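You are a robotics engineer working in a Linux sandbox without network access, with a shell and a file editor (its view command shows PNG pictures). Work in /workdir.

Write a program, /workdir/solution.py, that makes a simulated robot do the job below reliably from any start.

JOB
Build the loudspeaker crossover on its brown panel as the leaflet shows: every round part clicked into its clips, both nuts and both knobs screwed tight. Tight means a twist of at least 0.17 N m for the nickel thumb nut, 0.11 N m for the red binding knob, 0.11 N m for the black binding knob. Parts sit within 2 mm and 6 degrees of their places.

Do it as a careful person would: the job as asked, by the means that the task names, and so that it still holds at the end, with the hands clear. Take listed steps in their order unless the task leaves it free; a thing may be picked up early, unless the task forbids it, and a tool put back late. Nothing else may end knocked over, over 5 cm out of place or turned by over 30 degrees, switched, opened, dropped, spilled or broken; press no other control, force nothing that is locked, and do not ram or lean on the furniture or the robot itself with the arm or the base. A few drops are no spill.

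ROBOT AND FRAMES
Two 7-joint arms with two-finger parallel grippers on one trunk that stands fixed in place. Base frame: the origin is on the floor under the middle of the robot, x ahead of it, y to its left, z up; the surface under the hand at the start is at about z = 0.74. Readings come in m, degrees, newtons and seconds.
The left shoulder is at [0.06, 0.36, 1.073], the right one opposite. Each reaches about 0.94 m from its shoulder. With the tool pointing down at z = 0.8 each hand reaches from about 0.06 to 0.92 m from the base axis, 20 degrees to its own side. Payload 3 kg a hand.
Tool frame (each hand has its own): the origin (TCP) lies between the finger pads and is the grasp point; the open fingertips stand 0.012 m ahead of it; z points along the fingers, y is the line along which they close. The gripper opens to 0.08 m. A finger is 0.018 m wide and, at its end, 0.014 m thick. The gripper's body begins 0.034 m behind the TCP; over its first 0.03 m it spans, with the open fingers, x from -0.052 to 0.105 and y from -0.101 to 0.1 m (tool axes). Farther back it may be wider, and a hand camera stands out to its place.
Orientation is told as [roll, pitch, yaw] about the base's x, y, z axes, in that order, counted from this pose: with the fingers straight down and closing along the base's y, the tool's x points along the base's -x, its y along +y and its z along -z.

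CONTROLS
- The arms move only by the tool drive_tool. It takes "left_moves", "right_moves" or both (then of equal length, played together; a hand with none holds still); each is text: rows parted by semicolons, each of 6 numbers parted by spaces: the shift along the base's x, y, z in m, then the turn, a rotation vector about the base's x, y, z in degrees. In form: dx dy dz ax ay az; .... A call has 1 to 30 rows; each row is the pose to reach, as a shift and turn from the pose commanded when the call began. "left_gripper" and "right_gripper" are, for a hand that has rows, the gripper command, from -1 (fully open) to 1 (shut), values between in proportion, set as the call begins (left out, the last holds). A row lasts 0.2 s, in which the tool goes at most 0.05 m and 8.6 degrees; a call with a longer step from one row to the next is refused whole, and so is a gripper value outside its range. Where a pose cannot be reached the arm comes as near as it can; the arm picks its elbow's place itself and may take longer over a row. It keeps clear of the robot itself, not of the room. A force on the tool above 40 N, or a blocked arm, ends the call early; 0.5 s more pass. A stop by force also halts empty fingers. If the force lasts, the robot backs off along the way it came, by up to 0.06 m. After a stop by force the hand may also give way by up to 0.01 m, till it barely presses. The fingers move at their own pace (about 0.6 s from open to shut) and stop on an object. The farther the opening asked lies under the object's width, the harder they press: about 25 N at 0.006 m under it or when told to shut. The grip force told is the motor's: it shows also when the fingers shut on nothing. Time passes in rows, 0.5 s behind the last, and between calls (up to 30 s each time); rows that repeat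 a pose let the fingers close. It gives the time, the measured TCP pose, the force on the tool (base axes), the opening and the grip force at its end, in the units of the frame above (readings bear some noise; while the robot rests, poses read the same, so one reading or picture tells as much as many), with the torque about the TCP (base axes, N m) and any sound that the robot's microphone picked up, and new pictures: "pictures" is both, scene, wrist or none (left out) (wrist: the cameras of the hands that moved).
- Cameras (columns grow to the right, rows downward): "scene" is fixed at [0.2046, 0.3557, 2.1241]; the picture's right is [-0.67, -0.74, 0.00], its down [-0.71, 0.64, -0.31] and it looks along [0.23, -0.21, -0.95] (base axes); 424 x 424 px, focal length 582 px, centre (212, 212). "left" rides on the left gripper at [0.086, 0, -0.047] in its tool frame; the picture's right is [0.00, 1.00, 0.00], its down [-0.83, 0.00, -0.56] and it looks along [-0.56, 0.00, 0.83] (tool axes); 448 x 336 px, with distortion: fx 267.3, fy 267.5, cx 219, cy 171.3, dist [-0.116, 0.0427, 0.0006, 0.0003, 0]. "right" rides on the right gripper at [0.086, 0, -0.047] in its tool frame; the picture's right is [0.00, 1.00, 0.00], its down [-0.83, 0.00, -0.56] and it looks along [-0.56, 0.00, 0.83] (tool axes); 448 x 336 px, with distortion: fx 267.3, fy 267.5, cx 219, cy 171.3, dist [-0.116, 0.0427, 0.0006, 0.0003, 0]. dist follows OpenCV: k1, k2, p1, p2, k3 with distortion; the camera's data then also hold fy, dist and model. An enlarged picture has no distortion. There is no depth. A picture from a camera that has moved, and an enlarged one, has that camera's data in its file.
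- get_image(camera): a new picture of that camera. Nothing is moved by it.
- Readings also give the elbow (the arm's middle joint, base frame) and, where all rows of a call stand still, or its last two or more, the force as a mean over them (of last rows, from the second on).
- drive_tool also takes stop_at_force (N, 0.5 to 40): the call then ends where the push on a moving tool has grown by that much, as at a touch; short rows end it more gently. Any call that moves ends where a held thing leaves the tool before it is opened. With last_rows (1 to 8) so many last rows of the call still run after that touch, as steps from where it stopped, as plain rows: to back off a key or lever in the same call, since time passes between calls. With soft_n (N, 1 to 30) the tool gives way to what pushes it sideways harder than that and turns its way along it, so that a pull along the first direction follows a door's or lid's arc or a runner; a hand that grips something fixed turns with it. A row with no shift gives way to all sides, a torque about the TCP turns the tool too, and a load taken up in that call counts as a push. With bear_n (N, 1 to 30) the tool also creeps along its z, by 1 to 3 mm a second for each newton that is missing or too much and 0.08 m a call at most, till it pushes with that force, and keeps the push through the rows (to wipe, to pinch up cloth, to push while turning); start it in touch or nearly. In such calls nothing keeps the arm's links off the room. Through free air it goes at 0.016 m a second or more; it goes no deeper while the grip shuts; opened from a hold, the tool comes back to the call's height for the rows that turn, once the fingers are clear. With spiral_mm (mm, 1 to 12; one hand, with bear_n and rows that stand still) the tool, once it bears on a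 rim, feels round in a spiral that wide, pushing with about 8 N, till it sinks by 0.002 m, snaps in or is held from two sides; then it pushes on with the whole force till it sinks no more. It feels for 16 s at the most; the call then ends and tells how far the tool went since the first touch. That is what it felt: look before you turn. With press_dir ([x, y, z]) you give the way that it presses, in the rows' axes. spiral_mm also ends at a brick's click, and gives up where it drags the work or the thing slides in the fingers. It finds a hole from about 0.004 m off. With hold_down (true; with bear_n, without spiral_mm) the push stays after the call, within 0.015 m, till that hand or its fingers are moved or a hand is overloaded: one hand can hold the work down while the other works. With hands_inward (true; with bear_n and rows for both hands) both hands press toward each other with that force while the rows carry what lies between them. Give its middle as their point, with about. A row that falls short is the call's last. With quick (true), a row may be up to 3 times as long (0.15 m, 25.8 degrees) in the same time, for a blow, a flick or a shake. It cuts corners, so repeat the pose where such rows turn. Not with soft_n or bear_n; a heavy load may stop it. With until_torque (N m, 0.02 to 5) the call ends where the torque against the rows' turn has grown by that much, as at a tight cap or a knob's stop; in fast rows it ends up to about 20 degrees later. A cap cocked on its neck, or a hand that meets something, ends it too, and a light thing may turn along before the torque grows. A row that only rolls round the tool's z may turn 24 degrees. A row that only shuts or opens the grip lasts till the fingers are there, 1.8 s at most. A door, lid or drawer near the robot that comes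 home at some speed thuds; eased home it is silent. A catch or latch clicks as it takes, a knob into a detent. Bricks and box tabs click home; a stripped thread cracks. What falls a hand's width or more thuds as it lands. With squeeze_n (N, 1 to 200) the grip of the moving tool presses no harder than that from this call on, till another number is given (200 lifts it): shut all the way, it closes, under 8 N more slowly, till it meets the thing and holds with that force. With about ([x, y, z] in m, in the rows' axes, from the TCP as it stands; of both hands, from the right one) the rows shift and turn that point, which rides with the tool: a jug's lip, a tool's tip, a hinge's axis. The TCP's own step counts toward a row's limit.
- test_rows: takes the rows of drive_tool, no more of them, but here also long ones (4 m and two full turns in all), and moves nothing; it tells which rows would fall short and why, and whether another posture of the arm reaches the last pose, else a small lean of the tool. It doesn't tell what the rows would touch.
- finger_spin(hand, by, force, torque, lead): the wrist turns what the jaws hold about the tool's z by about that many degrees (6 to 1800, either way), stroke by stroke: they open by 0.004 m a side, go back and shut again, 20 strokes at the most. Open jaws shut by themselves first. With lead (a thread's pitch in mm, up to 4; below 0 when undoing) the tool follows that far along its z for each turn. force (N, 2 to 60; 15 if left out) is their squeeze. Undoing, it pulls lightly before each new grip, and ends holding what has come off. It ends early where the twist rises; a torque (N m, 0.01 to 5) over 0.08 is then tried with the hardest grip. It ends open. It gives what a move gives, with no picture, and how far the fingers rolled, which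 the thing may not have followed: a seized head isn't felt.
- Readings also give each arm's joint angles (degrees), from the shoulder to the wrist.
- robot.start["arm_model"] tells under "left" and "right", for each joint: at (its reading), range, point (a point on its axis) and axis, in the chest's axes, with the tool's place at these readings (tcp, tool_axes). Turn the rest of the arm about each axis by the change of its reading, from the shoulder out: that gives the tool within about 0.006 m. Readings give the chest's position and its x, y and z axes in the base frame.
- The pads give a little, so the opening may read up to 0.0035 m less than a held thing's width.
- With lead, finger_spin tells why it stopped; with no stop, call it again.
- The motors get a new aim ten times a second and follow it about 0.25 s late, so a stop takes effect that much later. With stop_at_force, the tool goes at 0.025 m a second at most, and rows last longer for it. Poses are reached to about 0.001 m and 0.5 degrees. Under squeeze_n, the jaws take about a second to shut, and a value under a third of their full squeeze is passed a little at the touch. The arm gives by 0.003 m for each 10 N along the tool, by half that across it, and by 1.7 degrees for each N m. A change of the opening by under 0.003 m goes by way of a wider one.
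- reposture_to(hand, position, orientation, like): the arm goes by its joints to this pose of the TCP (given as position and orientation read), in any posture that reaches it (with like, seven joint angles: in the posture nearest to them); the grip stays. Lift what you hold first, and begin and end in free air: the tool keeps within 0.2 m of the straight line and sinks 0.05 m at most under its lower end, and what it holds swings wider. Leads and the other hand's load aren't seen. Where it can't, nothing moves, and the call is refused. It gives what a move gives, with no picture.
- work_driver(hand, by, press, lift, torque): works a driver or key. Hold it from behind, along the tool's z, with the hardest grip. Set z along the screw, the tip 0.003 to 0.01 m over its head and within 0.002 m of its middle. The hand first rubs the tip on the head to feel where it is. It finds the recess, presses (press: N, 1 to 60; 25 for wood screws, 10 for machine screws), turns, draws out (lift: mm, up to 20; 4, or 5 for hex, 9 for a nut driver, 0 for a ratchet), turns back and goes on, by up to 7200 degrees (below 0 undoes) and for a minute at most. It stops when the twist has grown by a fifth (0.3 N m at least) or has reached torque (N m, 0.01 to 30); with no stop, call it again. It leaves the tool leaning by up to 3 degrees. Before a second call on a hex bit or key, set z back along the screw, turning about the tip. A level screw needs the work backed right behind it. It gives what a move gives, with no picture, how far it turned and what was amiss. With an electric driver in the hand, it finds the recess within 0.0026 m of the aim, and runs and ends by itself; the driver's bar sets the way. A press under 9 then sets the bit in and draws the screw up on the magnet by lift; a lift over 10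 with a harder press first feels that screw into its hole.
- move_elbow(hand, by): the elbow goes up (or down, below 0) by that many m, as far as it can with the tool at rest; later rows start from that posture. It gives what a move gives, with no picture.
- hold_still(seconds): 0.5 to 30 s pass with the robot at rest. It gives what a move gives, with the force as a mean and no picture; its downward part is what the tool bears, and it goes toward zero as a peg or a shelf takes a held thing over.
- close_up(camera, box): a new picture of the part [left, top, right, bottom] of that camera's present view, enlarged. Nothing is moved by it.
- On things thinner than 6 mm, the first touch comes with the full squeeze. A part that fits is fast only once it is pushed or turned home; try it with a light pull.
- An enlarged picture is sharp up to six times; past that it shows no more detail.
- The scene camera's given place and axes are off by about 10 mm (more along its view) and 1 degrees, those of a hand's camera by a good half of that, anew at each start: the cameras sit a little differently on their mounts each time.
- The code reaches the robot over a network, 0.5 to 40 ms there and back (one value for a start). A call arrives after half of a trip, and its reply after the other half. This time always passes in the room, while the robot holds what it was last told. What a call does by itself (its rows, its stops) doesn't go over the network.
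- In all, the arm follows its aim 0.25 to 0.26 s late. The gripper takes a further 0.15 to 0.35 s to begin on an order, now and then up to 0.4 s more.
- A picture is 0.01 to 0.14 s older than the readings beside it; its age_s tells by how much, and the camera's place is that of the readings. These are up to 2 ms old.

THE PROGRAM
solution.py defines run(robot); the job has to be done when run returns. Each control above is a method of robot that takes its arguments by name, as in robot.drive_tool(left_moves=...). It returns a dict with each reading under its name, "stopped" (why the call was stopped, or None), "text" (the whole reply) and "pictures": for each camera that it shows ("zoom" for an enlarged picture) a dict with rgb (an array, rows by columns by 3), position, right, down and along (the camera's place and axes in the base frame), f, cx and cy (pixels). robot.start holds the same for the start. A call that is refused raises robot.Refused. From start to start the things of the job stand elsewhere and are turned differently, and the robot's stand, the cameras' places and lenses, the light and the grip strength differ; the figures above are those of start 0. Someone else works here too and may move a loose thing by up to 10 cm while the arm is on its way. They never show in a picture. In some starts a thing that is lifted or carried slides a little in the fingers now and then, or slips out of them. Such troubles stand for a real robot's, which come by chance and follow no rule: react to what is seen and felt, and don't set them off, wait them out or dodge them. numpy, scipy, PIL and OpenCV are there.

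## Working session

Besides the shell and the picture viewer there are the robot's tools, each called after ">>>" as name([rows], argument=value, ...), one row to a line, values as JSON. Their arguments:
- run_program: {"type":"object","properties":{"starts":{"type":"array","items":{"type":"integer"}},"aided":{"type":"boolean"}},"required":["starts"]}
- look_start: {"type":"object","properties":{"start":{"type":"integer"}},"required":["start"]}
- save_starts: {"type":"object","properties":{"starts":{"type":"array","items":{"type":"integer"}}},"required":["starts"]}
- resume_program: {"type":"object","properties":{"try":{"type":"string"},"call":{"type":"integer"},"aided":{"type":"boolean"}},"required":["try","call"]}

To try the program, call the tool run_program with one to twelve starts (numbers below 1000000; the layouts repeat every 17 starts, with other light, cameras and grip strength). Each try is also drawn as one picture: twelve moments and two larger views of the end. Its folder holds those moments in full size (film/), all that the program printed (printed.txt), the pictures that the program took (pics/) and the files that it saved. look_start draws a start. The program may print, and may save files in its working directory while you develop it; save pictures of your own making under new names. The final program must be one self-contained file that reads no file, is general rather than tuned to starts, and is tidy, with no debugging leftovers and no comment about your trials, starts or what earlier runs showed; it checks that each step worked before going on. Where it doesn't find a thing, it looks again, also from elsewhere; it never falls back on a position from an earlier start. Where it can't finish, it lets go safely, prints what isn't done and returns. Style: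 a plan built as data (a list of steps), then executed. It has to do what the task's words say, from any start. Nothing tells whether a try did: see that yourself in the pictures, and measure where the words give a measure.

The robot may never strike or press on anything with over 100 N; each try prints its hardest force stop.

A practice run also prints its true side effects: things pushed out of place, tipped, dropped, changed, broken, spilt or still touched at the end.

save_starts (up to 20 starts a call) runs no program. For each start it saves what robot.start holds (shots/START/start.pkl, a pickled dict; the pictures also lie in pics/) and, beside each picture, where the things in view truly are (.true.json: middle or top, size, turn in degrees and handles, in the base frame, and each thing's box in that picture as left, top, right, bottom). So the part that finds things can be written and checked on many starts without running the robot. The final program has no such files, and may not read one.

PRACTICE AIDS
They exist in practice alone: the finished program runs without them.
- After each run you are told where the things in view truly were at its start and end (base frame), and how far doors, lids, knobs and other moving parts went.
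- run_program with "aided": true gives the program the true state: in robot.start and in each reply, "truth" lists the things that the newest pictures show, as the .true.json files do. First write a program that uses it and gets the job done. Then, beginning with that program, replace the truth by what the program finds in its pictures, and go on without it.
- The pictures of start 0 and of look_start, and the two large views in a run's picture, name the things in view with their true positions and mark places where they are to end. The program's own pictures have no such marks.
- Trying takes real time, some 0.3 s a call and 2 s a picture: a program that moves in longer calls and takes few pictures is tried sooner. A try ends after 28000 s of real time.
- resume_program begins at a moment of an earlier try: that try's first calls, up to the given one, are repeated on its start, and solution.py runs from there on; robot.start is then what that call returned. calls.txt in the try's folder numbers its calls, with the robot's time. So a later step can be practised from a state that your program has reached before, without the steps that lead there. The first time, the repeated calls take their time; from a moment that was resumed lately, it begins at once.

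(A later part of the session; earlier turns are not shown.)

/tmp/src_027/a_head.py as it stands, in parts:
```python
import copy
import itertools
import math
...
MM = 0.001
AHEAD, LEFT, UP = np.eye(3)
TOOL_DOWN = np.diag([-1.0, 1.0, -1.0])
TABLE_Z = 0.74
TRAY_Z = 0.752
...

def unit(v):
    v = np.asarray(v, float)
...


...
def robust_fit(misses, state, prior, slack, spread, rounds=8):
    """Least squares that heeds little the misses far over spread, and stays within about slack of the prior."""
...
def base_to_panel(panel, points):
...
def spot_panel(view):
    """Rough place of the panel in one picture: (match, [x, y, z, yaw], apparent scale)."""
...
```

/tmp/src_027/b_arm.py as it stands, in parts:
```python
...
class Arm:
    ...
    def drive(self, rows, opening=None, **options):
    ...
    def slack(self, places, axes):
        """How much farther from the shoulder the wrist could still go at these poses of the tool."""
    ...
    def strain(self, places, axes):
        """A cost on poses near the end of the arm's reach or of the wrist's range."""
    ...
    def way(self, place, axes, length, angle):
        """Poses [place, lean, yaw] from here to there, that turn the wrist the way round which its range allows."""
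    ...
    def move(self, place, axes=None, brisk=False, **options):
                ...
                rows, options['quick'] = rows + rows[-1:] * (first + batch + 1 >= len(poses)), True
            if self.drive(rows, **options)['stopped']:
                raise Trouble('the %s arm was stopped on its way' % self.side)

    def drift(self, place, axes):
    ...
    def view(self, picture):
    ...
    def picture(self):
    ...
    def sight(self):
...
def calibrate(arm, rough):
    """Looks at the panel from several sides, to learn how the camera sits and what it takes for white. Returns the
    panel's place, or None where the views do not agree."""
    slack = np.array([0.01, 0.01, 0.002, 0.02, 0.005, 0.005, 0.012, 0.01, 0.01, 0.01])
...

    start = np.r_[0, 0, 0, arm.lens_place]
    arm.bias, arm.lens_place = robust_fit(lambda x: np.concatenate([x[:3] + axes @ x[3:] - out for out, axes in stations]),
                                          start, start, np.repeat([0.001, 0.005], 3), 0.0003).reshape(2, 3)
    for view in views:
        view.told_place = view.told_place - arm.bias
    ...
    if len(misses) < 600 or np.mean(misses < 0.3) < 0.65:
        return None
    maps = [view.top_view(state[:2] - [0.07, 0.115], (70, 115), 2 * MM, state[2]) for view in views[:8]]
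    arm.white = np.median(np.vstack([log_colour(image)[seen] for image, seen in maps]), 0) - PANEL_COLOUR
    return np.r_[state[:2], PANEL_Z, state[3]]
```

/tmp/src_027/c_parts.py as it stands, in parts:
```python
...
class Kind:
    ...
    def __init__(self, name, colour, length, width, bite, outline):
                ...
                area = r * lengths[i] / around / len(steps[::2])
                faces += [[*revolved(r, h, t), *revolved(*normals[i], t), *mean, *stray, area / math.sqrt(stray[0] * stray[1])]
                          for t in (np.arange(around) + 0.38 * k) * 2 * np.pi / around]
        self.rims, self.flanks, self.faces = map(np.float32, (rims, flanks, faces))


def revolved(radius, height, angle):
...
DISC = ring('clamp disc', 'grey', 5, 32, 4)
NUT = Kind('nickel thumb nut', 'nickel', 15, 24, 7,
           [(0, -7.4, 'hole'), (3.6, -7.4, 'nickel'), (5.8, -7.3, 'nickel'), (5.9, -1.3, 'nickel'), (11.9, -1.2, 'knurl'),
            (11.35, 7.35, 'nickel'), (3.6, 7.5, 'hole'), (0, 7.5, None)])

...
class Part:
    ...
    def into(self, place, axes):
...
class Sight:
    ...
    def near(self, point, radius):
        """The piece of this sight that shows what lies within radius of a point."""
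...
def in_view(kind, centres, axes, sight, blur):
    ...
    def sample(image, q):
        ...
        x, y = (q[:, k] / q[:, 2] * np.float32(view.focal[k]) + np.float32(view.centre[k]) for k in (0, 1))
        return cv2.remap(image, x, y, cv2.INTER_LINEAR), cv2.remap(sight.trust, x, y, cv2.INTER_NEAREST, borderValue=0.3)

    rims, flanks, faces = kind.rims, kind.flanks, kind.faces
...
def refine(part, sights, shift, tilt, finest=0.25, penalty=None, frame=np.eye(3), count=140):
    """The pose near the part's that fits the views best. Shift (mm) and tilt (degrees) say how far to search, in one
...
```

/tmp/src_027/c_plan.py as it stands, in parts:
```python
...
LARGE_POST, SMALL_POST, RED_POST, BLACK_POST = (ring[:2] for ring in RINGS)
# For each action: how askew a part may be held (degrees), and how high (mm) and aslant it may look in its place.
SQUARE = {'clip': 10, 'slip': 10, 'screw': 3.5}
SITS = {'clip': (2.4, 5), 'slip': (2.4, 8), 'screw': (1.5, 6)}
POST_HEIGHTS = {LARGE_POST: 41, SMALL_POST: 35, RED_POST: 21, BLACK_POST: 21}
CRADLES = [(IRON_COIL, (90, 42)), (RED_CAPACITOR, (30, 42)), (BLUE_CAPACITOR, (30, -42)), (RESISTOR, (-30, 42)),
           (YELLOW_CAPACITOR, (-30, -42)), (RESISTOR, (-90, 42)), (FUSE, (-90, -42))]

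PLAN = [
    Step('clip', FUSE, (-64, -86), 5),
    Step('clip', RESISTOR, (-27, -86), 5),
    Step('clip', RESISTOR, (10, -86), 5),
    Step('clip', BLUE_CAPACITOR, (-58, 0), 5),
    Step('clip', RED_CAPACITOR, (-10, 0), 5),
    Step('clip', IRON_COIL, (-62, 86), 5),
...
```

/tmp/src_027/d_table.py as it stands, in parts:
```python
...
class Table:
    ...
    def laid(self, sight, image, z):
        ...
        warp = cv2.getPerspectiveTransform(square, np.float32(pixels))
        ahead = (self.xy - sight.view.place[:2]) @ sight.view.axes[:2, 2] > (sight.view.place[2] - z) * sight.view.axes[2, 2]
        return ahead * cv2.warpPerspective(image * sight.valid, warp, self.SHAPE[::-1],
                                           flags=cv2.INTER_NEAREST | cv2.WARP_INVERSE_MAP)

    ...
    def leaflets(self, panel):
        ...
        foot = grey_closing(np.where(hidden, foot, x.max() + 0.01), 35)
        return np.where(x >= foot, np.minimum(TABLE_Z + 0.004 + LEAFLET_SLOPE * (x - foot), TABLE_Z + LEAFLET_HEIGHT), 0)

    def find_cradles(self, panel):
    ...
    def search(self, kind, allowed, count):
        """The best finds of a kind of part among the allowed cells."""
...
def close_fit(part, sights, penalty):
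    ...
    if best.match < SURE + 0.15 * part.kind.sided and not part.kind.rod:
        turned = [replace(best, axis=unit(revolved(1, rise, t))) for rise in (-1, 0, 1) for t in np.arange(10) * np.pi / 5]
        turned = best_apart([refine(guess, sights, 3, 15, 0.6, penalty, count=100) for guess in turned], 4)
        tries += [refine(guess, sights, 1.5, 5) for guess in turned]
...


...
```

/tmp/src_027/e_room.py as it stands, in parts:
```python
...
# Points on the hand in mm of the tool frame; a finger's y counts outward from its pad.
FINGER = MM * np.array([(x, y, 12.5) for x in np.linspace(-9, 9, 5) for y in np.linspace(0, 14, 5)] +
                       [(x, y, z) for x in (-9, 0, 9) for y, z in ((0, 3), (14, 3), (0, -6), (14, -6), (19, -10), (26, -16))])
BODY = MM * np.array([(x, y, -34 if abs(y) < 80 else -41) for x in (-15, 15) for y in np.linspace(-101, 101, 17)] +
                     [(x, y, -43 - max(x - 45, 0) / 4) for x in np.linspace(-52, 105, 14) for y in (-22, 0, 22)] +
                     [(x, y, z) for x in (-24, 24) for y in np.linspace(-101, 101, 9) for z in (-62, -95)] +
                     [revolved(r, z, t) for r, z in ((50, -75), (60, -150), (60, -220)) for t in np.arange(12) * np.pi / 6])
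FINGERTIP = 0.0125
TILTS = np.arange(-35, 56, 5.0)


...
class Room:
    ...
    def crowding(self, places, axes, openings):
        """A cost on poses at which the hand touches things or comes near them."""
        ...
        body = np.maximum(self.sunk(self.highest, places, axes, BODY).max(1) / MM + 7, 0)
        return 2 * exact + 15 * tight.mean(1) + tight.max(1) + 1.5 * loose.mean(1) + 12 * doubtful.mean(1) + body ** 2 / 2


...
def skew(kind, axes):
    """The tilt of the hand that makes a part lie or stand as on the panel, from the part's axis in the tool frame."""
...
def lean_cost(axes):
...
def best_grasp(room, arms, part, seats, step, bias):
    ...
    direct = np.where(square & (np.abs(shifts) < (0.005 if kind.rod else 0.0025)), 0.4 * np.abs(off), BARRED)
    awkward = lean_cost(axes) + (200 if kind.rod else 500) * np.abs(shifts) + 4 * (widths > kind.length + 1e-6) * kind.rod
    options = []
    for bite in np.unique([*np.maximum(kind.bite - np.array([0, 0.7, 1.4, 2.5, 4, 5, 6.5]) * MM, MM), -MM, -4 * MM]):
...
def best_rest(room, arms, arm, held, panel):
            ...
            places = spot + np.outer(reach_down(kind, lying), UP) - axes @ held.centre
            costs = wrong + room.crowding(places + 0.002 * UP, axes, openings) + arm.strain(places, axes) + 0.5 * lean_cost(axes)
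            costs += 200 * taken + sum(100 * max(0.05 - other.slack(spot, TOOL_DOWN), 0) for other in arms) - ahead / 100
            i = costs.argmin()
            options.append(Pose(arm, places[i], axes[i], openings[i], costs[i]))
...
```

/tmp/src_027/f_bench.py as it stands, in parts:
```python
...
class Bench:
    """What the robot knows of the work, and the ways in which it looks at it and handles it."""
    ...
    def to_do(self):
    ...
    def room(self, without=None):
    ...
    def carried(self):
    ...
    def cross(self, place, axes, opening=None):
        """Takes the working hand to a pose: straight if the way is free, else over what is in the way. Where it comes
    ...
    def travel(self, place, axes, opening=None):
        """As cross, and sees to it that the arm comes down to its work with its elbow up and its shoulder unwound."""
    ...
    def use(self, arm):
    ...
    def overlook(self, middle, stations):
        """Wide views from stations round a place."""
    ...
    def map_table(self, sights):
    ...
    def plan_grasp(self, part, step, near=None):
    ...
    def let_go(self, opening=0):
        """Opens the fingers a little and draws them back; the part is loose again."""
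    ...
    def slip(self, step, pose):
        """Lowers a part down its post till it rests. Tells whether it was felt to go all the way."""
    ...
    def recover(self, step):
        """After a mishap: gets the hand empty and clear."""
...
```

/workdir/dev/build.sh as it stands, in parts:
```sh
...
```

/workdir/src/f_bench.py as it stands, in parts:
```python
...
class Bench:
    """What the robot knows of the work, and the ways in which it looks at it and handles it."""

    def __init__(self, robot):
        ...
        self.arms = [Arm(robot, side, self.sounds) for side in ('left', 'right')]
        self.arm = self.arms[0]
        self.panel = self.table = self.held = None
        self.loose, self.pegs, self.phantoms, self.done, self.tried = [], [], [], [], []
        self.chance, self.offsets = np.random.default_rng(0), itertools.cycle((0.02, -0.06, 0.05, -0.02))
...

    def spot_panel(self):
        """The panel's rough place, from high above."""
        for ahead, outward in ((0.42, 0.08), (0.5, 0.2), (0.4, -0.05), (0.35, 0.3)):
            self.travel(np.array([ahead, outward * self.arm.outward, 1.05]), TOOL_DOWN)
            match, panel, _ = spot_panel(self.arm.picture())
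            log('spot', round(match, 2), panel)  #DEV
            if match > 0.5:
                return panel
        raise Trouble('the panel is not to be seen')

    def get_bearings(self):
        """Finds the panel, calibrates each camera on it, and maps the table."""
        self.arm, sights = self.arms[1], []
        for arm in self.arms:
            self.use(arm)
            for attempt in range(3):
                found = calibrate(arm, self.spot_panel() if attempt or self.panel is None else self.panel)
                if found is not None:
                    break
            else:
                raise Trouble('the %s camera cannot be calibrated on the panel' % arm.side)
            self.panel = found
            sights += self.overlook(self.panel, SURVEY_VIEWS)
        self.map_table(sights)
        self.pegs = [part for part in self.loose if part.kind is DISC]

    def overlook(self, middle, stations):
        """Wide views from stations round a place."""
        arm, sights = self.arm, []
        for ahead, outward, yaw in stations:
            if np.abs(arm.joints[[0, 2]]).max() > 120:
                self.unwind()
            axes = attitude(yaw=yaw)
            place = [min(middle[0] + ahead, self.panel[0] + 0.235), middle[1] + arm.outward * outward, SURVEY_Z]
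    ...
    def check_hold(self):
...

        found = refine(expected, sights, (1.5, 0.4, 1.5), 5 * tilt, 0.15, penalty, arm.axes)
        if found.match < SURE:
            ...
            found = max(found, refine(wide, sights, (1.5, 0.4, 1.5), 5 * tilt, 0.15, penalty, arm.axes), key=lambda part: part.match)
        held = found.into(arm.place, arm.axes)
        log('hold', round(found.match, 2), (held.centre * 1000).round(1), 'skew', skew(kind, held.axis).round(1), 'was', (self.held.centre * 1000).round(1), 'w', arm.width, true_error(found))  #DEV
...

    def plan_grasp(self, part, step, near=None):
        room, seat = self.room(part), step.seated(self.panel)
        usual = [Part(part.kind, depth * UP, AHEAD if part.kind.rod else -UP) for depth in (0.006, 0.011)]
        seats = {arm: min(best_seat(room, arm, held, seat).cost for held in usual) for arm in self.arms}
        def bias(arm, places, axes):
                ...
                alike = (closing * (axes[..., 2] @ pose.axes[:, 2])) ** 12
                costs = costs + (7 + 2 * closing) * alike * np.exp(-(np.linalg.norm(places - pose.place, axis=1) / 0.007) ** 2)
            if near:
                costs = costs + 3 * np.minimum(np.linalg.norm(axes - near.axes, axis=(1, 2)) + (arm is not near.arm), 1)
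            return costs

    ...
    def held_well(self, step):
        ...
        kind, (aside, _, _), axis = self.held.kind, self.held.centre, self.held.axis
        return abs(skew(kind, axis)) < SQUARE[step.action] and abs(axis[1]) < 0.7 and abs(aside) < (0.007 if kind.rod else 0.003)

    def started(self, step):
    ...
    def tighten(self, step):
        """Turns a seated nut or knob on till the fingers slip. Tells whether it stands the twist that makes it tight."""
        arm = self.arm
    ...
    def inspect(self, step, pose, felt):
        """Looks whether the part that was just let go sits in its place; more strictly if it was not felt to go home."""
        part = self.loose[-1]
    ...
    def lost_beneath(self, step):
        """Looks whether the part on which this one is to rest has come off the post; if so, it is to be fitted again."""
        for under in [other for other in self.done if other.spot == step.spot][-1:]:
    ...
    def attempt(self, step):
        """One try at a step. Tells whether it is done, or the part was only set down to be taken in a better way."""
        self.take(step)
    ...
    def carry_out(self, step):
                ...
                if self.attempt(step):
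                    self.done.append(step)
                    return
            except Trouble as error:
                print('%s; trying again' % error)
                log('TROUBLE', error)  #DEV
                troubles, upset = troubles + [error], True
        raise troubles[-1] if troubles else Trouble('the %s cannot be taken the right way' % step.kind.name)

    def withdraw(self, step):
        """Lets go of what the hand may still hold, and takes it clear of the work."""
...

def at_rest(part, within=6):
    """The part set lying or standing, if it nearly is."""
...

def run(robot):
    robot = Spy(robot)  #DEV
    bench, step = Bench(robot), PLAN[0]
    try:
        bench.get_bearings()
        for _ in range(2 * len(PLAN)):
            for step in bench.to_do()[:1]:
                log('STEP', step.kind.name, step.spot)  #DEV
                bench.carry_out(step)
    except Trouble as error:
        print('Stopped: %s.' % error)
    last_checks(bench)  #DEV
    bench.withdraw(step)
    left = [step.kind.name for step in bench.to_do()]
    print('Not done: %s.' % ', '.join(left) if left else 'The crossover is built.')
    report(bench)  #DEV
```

```bash
cd /workdir; cat > /tmp/e1.py <<'EOF'
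import sys; sys.path.insert(0, 'dev')
from edit import edit
edit('src/a_head.py', [
("import copy\n", '''"""Builds the loudspeaker crossover on its panel.

The hand cameras are calibrated on the panel's print and then map the table. PLAN lists the parts in the leaflet's
order. Each is looked at closely, taken, lined up by the print, fitted by feel and inspected in its place; a step that
goes wrong is tried again.
"""
import copy
'''),
(("TABLE_Z = 0.74", "def unit(v)"), '''
# The workplace. What is seen on the table but not recognised is taken to stand UNKNOWN_HEIGHT high.
TABLE_Z, TRAY_Z, PANEL_Z = 0.74, 0.752, 0.754
UNKNOWN_HEIGHT = 0.036
LEAFLET_SLOPE, LEAFLET_HEIGHT = 1.4, 0.27

# The panel and its print, in mm from its middle: rings (ahead, left, radius), bars (ahead, left, width, length, RGB).
PANEL_SIZE, TRAY_SIZE = (170, 260, 14), (240, 170)
PANEL_COLOUR = np.array([-0.55, 0.26, -0.14])
RINGS = [(46, 88, 29.45), (50, 8, 22.45), (56, -60, 12.9), (56, -106, 12.9)]
BARS = [(-15, 86, 13, 38, (200, 170, 30)), (-62, 86, 12, 40, (190, 115, 65)), (-10, 0, 10, 32, (170, 45, 50)),
        (-58, 0, 8, 28, (45, 80, 180)), (10, -86, 7, 34, (50, 110, 65)), (-27, -86, 7, 34, (50, 110, 65)),
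        (-64, -86, 7, 28, (200, 200, 195))]

# The arms: their give (m for each N), the wrist's build and reach, and poses of the left one, mirrored for the right.
GIVE = np.array([0.15, 0.15, 0.3]) * MM
WRIST_RISE, WRIST_OFFSET, WRIST_REACH = 0.207, 0.088, 0.715
PARKED, READY = (0.33, 0.5, 1.02), (0.55, 0.2, 0.96)
PLAIN_POSTURE = [15, 10, 0, 130, 0, 40, 15]

# Where the cameras look from: (mm aside, distance, lean) to calibrate, (ahead, outward, yaw) to survey and to search.
CALIBRATION_VIEWS = [(0, 0.25, (0, 0, 0)), (75, 0.19, (0, 0, 0)), (0, 0.23, (14, -12, 0)), (0, 0.23, (0, 0, 70)),
                     (0, 0.23, (0, 0, -70)), (0, 0.23, (-14, -12, 0)), (-75, 0.19, (0, 0, 0))]
SURVEY_VIEWS = [(-0.19, 0.10, 0), (-0.19, 0.32, 0), (0.06, 0.32, 0), (0.13, 0.29, 0), (0.06, 0.10, 0),
                (0.185, 0.10, 180), (0.185, 0.32, 180), (-0.05, 0.32, 180), (-0.05, 0.10, 180)]
SEARCH_VIEWS = [(-0.13, 0.07, 0), (-0.13, -0.07, 0), (0.12, 0.0, 180)]
SURVEY_Z = 0.96
IN_HAND_BOX = (110, 170, 330, 335)

# Grades of a match with the pictures, forces in N, the threads in m, and the cost of a pose that must not be taken.
FAINT, LEAST, LIKELY, SURE = 0.35, 0.5, 0.62, 0.68
SQUEEZE, HARD_SQUEEZE, POST_FORCE, CLIP_FORCES = 30, 35, 6, (14, 28)
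PITCH, THREAD = 0.001, 0.0067
BARRED = 1000.0
ATTEMPTS = 20


class Trouble(Exception):
    """A step did not work."""


# A fit can also fail outright, on pictures that show nothing of use.
MISHAPS = (Trouble, ArithmeticError, LookupError, ValueError, cv2.error)


# ---------------------------------------------------------------- geometry and pictures

'''),
])
edit('src/b_arm.py', [
('''    """Looks at the panel from several sides, to learn how the camera sits and what it takes for white. Returns the
    panel's place, or None where the views do not agree."""''',
 '''    """Looks at the panel from several sides, to learn how the camera sits and what it takes for white. Returns the
    panel's place."""'''),
('''    start = np.r_[0, 0, 0, arm.lens_place]
    arm.bias, arm.lens_place = robust_fit(lambda x: np.concatenate([x[:3] + axes @ x[3:] - out for out, axes in stations]),
                                          start, start, np.repeat([0.001, 0.005], 3), 0.0003).reshape(2, 3)
''', '''    def lens_misses(x):
        return np.concatenate([x[:3] + axes @ x[3:] - out for out, axes in stations])

    start = np.r_[0, 0, 0, arm.lens_place]
    arm.bias, arm.lens_place = robust_fit(lens_misses, start, start, np.repeat([0.001, 0.005], 3), 0.0003).reshape(2, 3)
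'''),
('''< 0.65:
        return None
''', '''< 0.65:
        raise Trouble('the %s camera\\'s views of the panel do not agree' % arm.side)
'''),
('''            if np.linalg.norm(np.cross(by[:3], axes[:, 2])) < within and np.abs(by * [1, 1, 1, 0, 0, 0]).max() < 0.002 \\
                    and np.linalg.norm(by[3:]) < 0.7:
''', '''            aside = np.linalg.norm(np.cross(by[:3], axes[:, 2]))
            if aside < within and np.abs(by[:3]).max() < 0.002 and np.linalg.norm(by[3:]) < 0.7:
'''),
('''            if self.drive(rows, **options)['stopped']:
                raise Trouble('the %s arm was stopped on its way' % self.side)
''', '''            stop = self.drive(rows, **options)['stopped']
            if stop:
                why = 'lost what it held' if 'left the tool' in stop else 'was stopped on its way'
                raise Trouble('the %s arm %s' % (self.side, why))
'''),
])
edit('src/c_parts.py', [
('''                faces += [[*revolved(r, h, t), *revolved(*normals[i], t), *mean, *stray, area / math.sqrt(stray[0] * stray[1])]
''', '''                weight = area / math.sqrt(stray[0] * stray[1])
                faces += [[*revolved(r, h, t), *revolved(*normals[i], t), *mean, *stray, weight]
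'''),
('''(5.9, -1.3, 'nickel'), (11.9, -1.2, 'knurl'),
            (11.35''', '''(5.9, -1.3, 'nickel'),
            (11.9, -1.2, 'knurl'), (11.35'''),
('''        return cv2.remap(image, x, y, cv2.INTER_LINEAR), cv2.remap(sight.trust, x, y, cv2.INTER_NEAREST, borderValue=0.3)
''', '''        trust = cv2.remap(sight.trust, x, y, cv2.INTER_NEAREST, borderValue=0.3)
        return cv2.remap(image, x, y, cv2.INTER_LINEAR), trust
'''),
])
edit('src/c_plan.py', [
('''# For each action: how askew a part may be held (degrees), and how high (mm) and aslant it may look in its place.
SQUARE = {'clip': 10, 'slip': 10, 'screw': 3.5}
SITS = {'clip': (2.4, 5), 'slip': (2.4, 8), 'screw': (1.5, 6)}
POST_HEIGHTS = {LARGE_POST: 41, SMALL_POST: 35, RED_POST: 21, BLACK_POST: 21}
CRADLES''', '''POST_HEIGHTS = {LARGE_POST: 41, SMALL_POST: 35, RED_POST: 21, BLACK_POST: 21}

# For each action: how askew a part may be held (degrees), how high (mm) and aslant it may look in its place, and
# what is then true of it.
SQUARE = {'clip': 10, 'slip': 10, 'screw': 3.5}
SITS = {'clip': (2.4, 5), 'slip': (2.4, 8), 'screw': (1.5, 6)}
OUTCOME = {'clip': 'in its clips', 'slip': 'down on its post', 'screw': 'screwed tight'}

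# The cradles on the tray, which the fingers must keep off: the part that each is made for, and its spot in mm.
CRADLES'''),
])
edit('src/d_table.py', [
('''        ahead = (self.xy - sight.view.place[:2]) @ sight.view.axes[:2, 2] > (sight.view.place[2] - z) * sight.view.axes[2, 2]
''', '''        eye, along = sight.view.place, sight.view.axes[:, 2]
        ahead = (self.xy - eye[:2]) @ along[:2] > (eye[2] - z) * along[2]
'''),
('''        return np.where(x >= foot, np.minimum(TABLE_Z + 0.004 + LEAFLET_SLOPE * (x - foot), TABLE_Z + LEAFLET_HEIGHT), 0)
''', '''        return np.where(x >= foot, TABLE_Z + np.minimum(0.004 + LEAFLET_SLOPE * (x - foot), LEAFLET_HEIGHT), 0)
'''),
('''        turned = [replace(best, axis=unit(revolved(1, rise, t))) for rise in (-1, 0, 1) for t in np.arange(10) * np.pi / 5]
''', '''        turned = [replace(best, axis=unit(revolved(1, rise, k * np.pi / 5))) for rise in (-1, 0, 1) for k in range(10)]
'''),
])
edit('src/e_room.py', [
(("FINGER = MM", "FINGERTIP = "), '''FINGER = MM * np.array(
    [(x, y, 12.5) for x in np.linspace(-9, 9, 5) for y in np.linspace(0, 14, 5)] +
    [(x, y, z) for x in (-9, 0, 9) for y, z in ((0, 3), (14, 3), (0, -6), (14, -6), (19, -10), (26, -16))])
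BODY = MM * np.array(
    [(x, y, -34 if abs(y) < 80 else -41) for x in (-15, 15) for y in np.linspace(-101, 101, 17)] +
    [(x, y, -43 - max(x - 45, 0) / 4) for x in np.linspace(-52, 105, 14) for y in (-22, 0, 22)] +
    [(x, y, z) for x in (-24, 24) for y in np.linspace(-101, 101, 9) for z in (-62, -95)] +
    [revolved(r, z, t) for r, z in ((50, -75), (60, -150), (60, -220)) for t in np.arange(12) * np.pi / 6])
'''),
('''        return 2 * exact + 15 * tight.mean(1) + tight.max(1) + 1.5 * loose.mean(1) + 12 * doubtful.mean(1) + body ** 2 / 2
''', '''        near = 15 * tight.mean(1) + tight.max(1) + 1.5 * loose.mean(1)
        return 2 * exact + near + 12 * doubtful.mean(1) + body ** 2 / 2
'''),
('''    awkward = lean_cost(axes) + (200 if kind.rod else 500) * np.abs(shifts) + 4 * (widths > kind.length + 1e-6) * kind.rod
''', '''    diagonal = kind.rod & (widths > kind.length + 1e-6)
    awkward = lean_cost(axes) + (200 if kind.rod else 500) * np.abs(shifts) + 4 * diagonal
'''),
('''            costs = wrong + room.crowding(places + 0.002 * UP, axes, openings) + arm.strain(places, axes) + 0.5 * lean_cost(axes)
            costs += 200 * taken + sum(100 * max(0.05 - other.slack(spot, TOOL_DOWN), 0) for other in arms) - ahead / 100
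''', '''            remote = sum(100 * max(0.05 - other.slack(spot, TOOL_DOWN), 0) for other in arms) - ahead / 100
            costs = room.crowding(places + 0.002 * UP, axes, openings) + arm.strain(places, axes)
            costs += wrong + 0.5 * lean_cost(axes) + 200 * taken + remote
'''),
])
edit('src/f_bench.py', [
('''    """What the robot knows of the work, and the ways in which it looks at it and handles it."""
''', '''    """What the robot knows of the work, and the ways in which it looks at it and handles it. Held is the part in the
    working hand, in its tool frame; pegs are where the discs first stood; tried are the grasps of the present step."""
'''),
(("    def spot_panel(self):", "    def overlook("), '''    def spot_panel(self):
        """The panel's rough place, from high above; the best guess if it shows plainly from nowhere."""
        finds = []
        for ahead, outward in ((0.42, 0.08), (0.5, 0.2), (0.4, -0.05), (0.35, 0.3)):
            self.travel(np.array([ahead, outward * self.arm.outward, 1.05]), TOOL_DOWN)
            finds.append(spot_panel(self.arm.picture()))
            log('spot', round(finds[-1][0], 2), finds[-1][1])  #DEV
            if finds[-1][0] > LEAST:
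                break
        match, panel, _ = max(finds, key=lambda find: find[0])
        if match < FAINT:
            raise Trouble('the panel is not to be seen')
        return panel

    def get_bearings(self):
        """Finds the panel, calibrates each camera on it, and maps the table."""
        self.arm, sights = self.arms[1], []
        for arm in self.arms:
            for attempt in range(4):
                try:
                    self.use(arm)
                    self.panel = calibrate(arm, self.spot_panel() if attempt or self.panel is None else self.panel)
                    sights += self.overlook(self.panel, SURVEY_VIEWS)
                    break
                except MISHAPS as error:
                    print('Trying again: %s.' % error)
                    log('TROUBLE', error, '' if isinstance(error, Trouble) else traceback.format_exc())  #DEV
            else:
                raise Trouble('the %s arm cannot get its bearings' % arm.side)
        self.map_table(sights)
        self.pegs = [part for part in self.loose if part.kind is DISC]

'''),
(("        found = refine(expected, sights, (1.5, 0.4, 1.5)", "        held = found.into("), '''        def finely(part):
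            return refine(part, sights, (1.5, 0.4, 1.5), 5 * tilt, 0.15, penalty, arm.axes)

        found = finely(expected)
        if found.match < SURE:
            wide = refine(expected, sights, (6, 0.4, 4), np.maximum(25 * tilt ** 2, 1), 0.6, penalty, arm.axes, 400)
            found = max(found, finely(wide), key=lambda part: part.match)
'''),
('''    def plan_grasp(self, part, step, near=None):
''', '''    def plan_grasp(self, part, step, near=None):
        """The best way to take a part: unlike those that were tried, and like the pose near if one is given."""
'''),
('''                costs = costs + (7 + 2 * closing) * alike * np.exp(-(np.linalg.norm(places - pose.place, axis=1) / 0.007) ** 2)
            if near:
                costs = costs + 3 * np.minimum(np.linalg.norm(axes - near.axes, axis=(1, 2)) + (arm is not near.arm), 1)
''', '''                close = np.exp(-(np.linalg.norm(places - pose.place, axis=1) / 0.007) ** 2)
                costs += (7 + 2 * closing) * alike * close
            if near:
                costs += 3 * np.minimum(np.linalg.norm(axes - near.axes, axis=(1, 2)) + (arm is not near.arm), 1)
'''),
('''        arm = self.arm
        on_post = any(np.linalg.norm(base_to_panel(self.panel, self.carried().centre)[:2] - post) < 3 for post in POST_HEIGHTS)
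''', '''        """Raises the part that was just taken, and sees how it is held."""
        arm, spot = self.arm, base_to_panel(self.panel, self.carried().centre)[:2]
        on_post = any(np.linalg.norm(spot - post) < 3 for post in POST_HEIGHTS)
'''),
('''        return abs(skew(kind, axis)) < SQUARE[step.action] and abs(axis[1]) < 0.7 and abs(aside) < (0.007 if kind.rod else 0.003)
''', '''        square = abs(skew(kind, axis)) < SQUARE[step.action] and abs(axis[1]) < 0.7
        return square and abs(aside) < (0.007 if kind.rod else 0.003)
'''),
('''"""Turns a seated nut or knob on till the fingers slip. Tells whether it stands the twist that makes it tight."""''',
 '''"""Turns a seated nut or knob on, to twice the twist that makes it tight or till the fingers slip. Tells
        whether it stands that twist with some to spare."""'''),
('''"""Looks whether the part that was just let go sits in its place; more strictly if it was not felt to go home."""''',
 '''"""Looks whether the part that was just let go sits in its place; more strictly unless it was felt to."""'''),
('''"""Looks whether the part on which this one is to rest has come off the post; if so, it is to be fitted again."""''',
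 '''"""Looks whether the part on which this one is to rest has come off its post, and must be fitted again."""'''),
('''"""One try at a step. Tells whether it is done, or the part was only set down to be taken in a better way."""''',
 '''"""One try at a step. Tells whether it is done; if not, the part was set down to be taken in a better way."""'''),
('''                    self.done.append(step)
                    return
            except Trouble as error:
                print('%s; trying again' % error)
                log('TROUBLE', error)  #DEV
''', '''                    self.done.append(step)
                    print('The %s is %s.' % (step.kind.name, OUTCOME[step.action]))
                    return
            except MISHAPS as error:
                print('Trying again: %s.' % error)
                log('TROUBLE', error, '' if isinstance(error, Trouble) else traceback.format_exc())  #DEV
'''),
(("    def withdraw(self, step):", "def at_rest("), '''    def withdraw(self):
        """Sets down or lets go of what the hand may still hold, and takes it clear of the work."""
        ways_out = (lambda: self.held and self.recover(self.to_do()[0]), lambda: self.held and self.let_go(), self.park)
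        for way_out in ways_out:
            try:
                way_out()
            except MISHAPS as error:
                print('While withdrawing: %s.' % error)


'''),
(("def run(robot):", None), '''def run(robot):
    robot = Spy(robot)  #DEV
    bench, turns = Bench(robot), 2 * len(PLAN)
    try:
        bench.get_bearings()
        while bench.to_do() and turns:
            log('STEP', bench.to_do()[0].kind.name, bench.to_do()[0].spot)  #DEV
            bench.carry_out(bench.to_do()[0])
            turns -= 1
    except MISHAPS as error:
        print('Stopped: %s.' % error)
        log(traceback.format_exc())  #DEV
    bench.withdraw()
    left = [step.kind.name for step in bench.to_do()]
    print('Not done: %s.' % ', '.join(left) if left else 'The crossover is built.')
    report(bench)  #DEV
'''),
])
EOF
python3 /tmp/e1.py && dev/build.sh final && python3 dev/lint.py; python3 -c "
import solution as S, numpy as np; print(len(S.PLAN), issubclass(np.linalg.LinAlgError, ValueError), np.__version__)"; cat dev/data.py | head -30; sed -n 1,30p dev/t10.py
```

```text
2045 solution.py
unused local clip step
17 True 2.3.5
import pickle, glob, sys, cv2, numpy as np
sys.path.insert(0,'/workdir/dev')
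from sheet import sheet
np.set_printoptions(suppress=True,linewidth=200,precision=4)
import importlib.util, types
def src():
    m=types.ModuleType('S'); sys.modules['S']=m
    code=''.join(open(f).read() for f in sorted(glob.glob('/workdir/src/[a-y]_*.py')))
    open('/tmp/S_src.py','w').write(code)
    exec(compile(code,'/tmp/S_src.py','exec'),m.__dict__); return m
S=src(); S.log=S.trace=lambda *a:None
def path(s): return sorted(glob.glob('/workdir/runs/0[01][019]_start%d/data.pkl'%s))[-1]
class D:
    def __init__(d,s):
        d.s=s; raw=pickle.load(open(path(s),'rb')); d.log=raw['log']; d.truth=raw['truth']; d.cal=raw['cal']
    def view(d,i):
        tag,cam,p=d.log[i]; p=dict(p); p['rgb']=cv2.imdecode(p['rgb'],1); v=S.View(p,d.cal[cam][1]); v.tag=tag; v.cam=cam; v.whole='dist' in p and np.any(p['dist']); return v
    def views(d,f): return [d.view(i) for i,(t,c,p) in enumerate(d.log) if f(t,c)]
    def P(d):
        for k,t in d.truth.items():
            if 'panel' in k[0]: return np.r_[t['centre'][:2],.754]
        return np.r_[np.round((d.cal['left'][0][:2]+d.cal['right'][0][:2])/2,2),.754]
    def off(d,cam): return d.cal[cam][0][:3]-d.P()
KIND={st.kind.name:st.kind for st in S.PLAN}
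TABLE=None
def white(d,cam):
    vs=[v for v in d.views(lambda t,c: t in('survey0',) and c==cam) if v.whole]
    c=S.log_colour(vs[0].rgb[20:180,80:370]).reshape(-1,3)
    return np.median(c,0)-np.array([0,-.37,.24])
def truth_part(d,t,cam):
import sys; sys.path.insert(0,'/workdir/dev')
from sv import *
from multiprocessing import Pool
class Rb: start=pickle.load(open('/workdir/shots/0/start.pkl','rb'))
def one(s):
    arms=[S.Arm(Rb,'left',[]),S.Arm(Rb,'right',[])]
    P,sights,truth=load(s); parts=[S.Part(KIND[n],c,a,m) for n,c,a,m in pickle.load(open('/tmp/parts%d.pkl'%s,'rb'))]
    T=S.Table(P,sights); T.level(P,parts); done=[]; out=[]; t0=time.time(); ns=0
    for st in S.PLAN:
        c=[p for p in parts if p.kind is st.kind]
        if not c: continue
        p=c[0]; parts.remove(p); room=S.Room(T,T.with_parts(T.with_panel(P),parts+done)); seat=st.seated(P); msg=[]
        if abs(p.axis[2])<.1 and p.kind.rod: p.axis=S.unit(p.axis*[1,1,0])
        if abs(p.axis[2])>.994: p.axis=S.UP*np.sign(p.axis[2])
        ideal=S.Part(p.kind,np.array([0,0,.0125-p.kind.bite*(.6 if p.kind.rod else 1)])+S.UP*p.kind.waist[:,1].mean()*.001,S.AHEAD if p.kind.rod else -S.UP)
        seats={a:S.best_seat(room,a,ideal,seat).cost for a in arms}
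        for k in range(4):
            g=S.best_grasp(room,arms,p,seats,st,lambda *a:0); h=p.into(g.place,g.axes); off=S.skew(p.kind,h.axis); lean,yaw=S.lean_and_yaw(g.axes)
            bite=12.5-h.waist()[2]*1000; g.arm.width=g.opening-.014
            ex=room.sunk(room.exact,g.place[None],g.axes[None],S.fingers(g.opening)).max()*1000; bd=room.sunk(room.highest,g.place[None],g.axes[None],S.BODY).max()*1000
            m='%s c%.0f lean%.0f %s b%.0f x%.0f ex%.0f bd%.0f'%(g.arm.side[0],g.cost,np.linalg.norm(lean),'end%.0f'%np.degrees(np.arccos(min(1,abs(h.axis[1])))) if abs(h.axis[1])>.7 else 'off%.0f'%off,bite,h.centre[0]*1000,ex,bd)
            if abs(off)<S.SQUARE[st.action] and abs(h.axis[1])<.7 and seats[g.arm]<100:
                if g.cost>9 or k: msg.append(m+' seat%.1f'%seats[g.arm])
                break
            r=S.best_rest(room,arms,g.arm,h,P); p=h.out_of(r.place,r.axes); ns+=1; msg.append(m+' >rest c%.1f tilt%.0f'%(r.cost,S.angle_between(p.axis,S.UP)))
            p.axis=S.unit(p.axis*[1,1,0]) if abs(p.axis[2])<.7 else S.UP*np.sign(p.axis[2]); p.centre[2]=.74+S.reach_down(p.kind,p.axis)
        if len(msg)>2 or msg and (float(msg[0].split()[1][1:])>(13 if len(msg)==1 else 18)): out.append('  %s: %s'%(p.kind.name[:12],' | '.join(msg)))
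        done.append(seat)
    print('%d stagings %d t%.0f'%(s,ns,time.time()-t0),*out,sep='\n',flush=True)
if __name__=='__main__':
```

```bash
cd /workdir; dev/build.sh; df -h /workdir | tail -1; du -sh runs; free -m | head -2
```

```text
2155 solution.py
/dev/vda        252G  5.9G   76G   8% /
4.5G	runs
               total        used        free      shared  buff/cache   available
Mem:            3984         398        3500          13         347        3586
```

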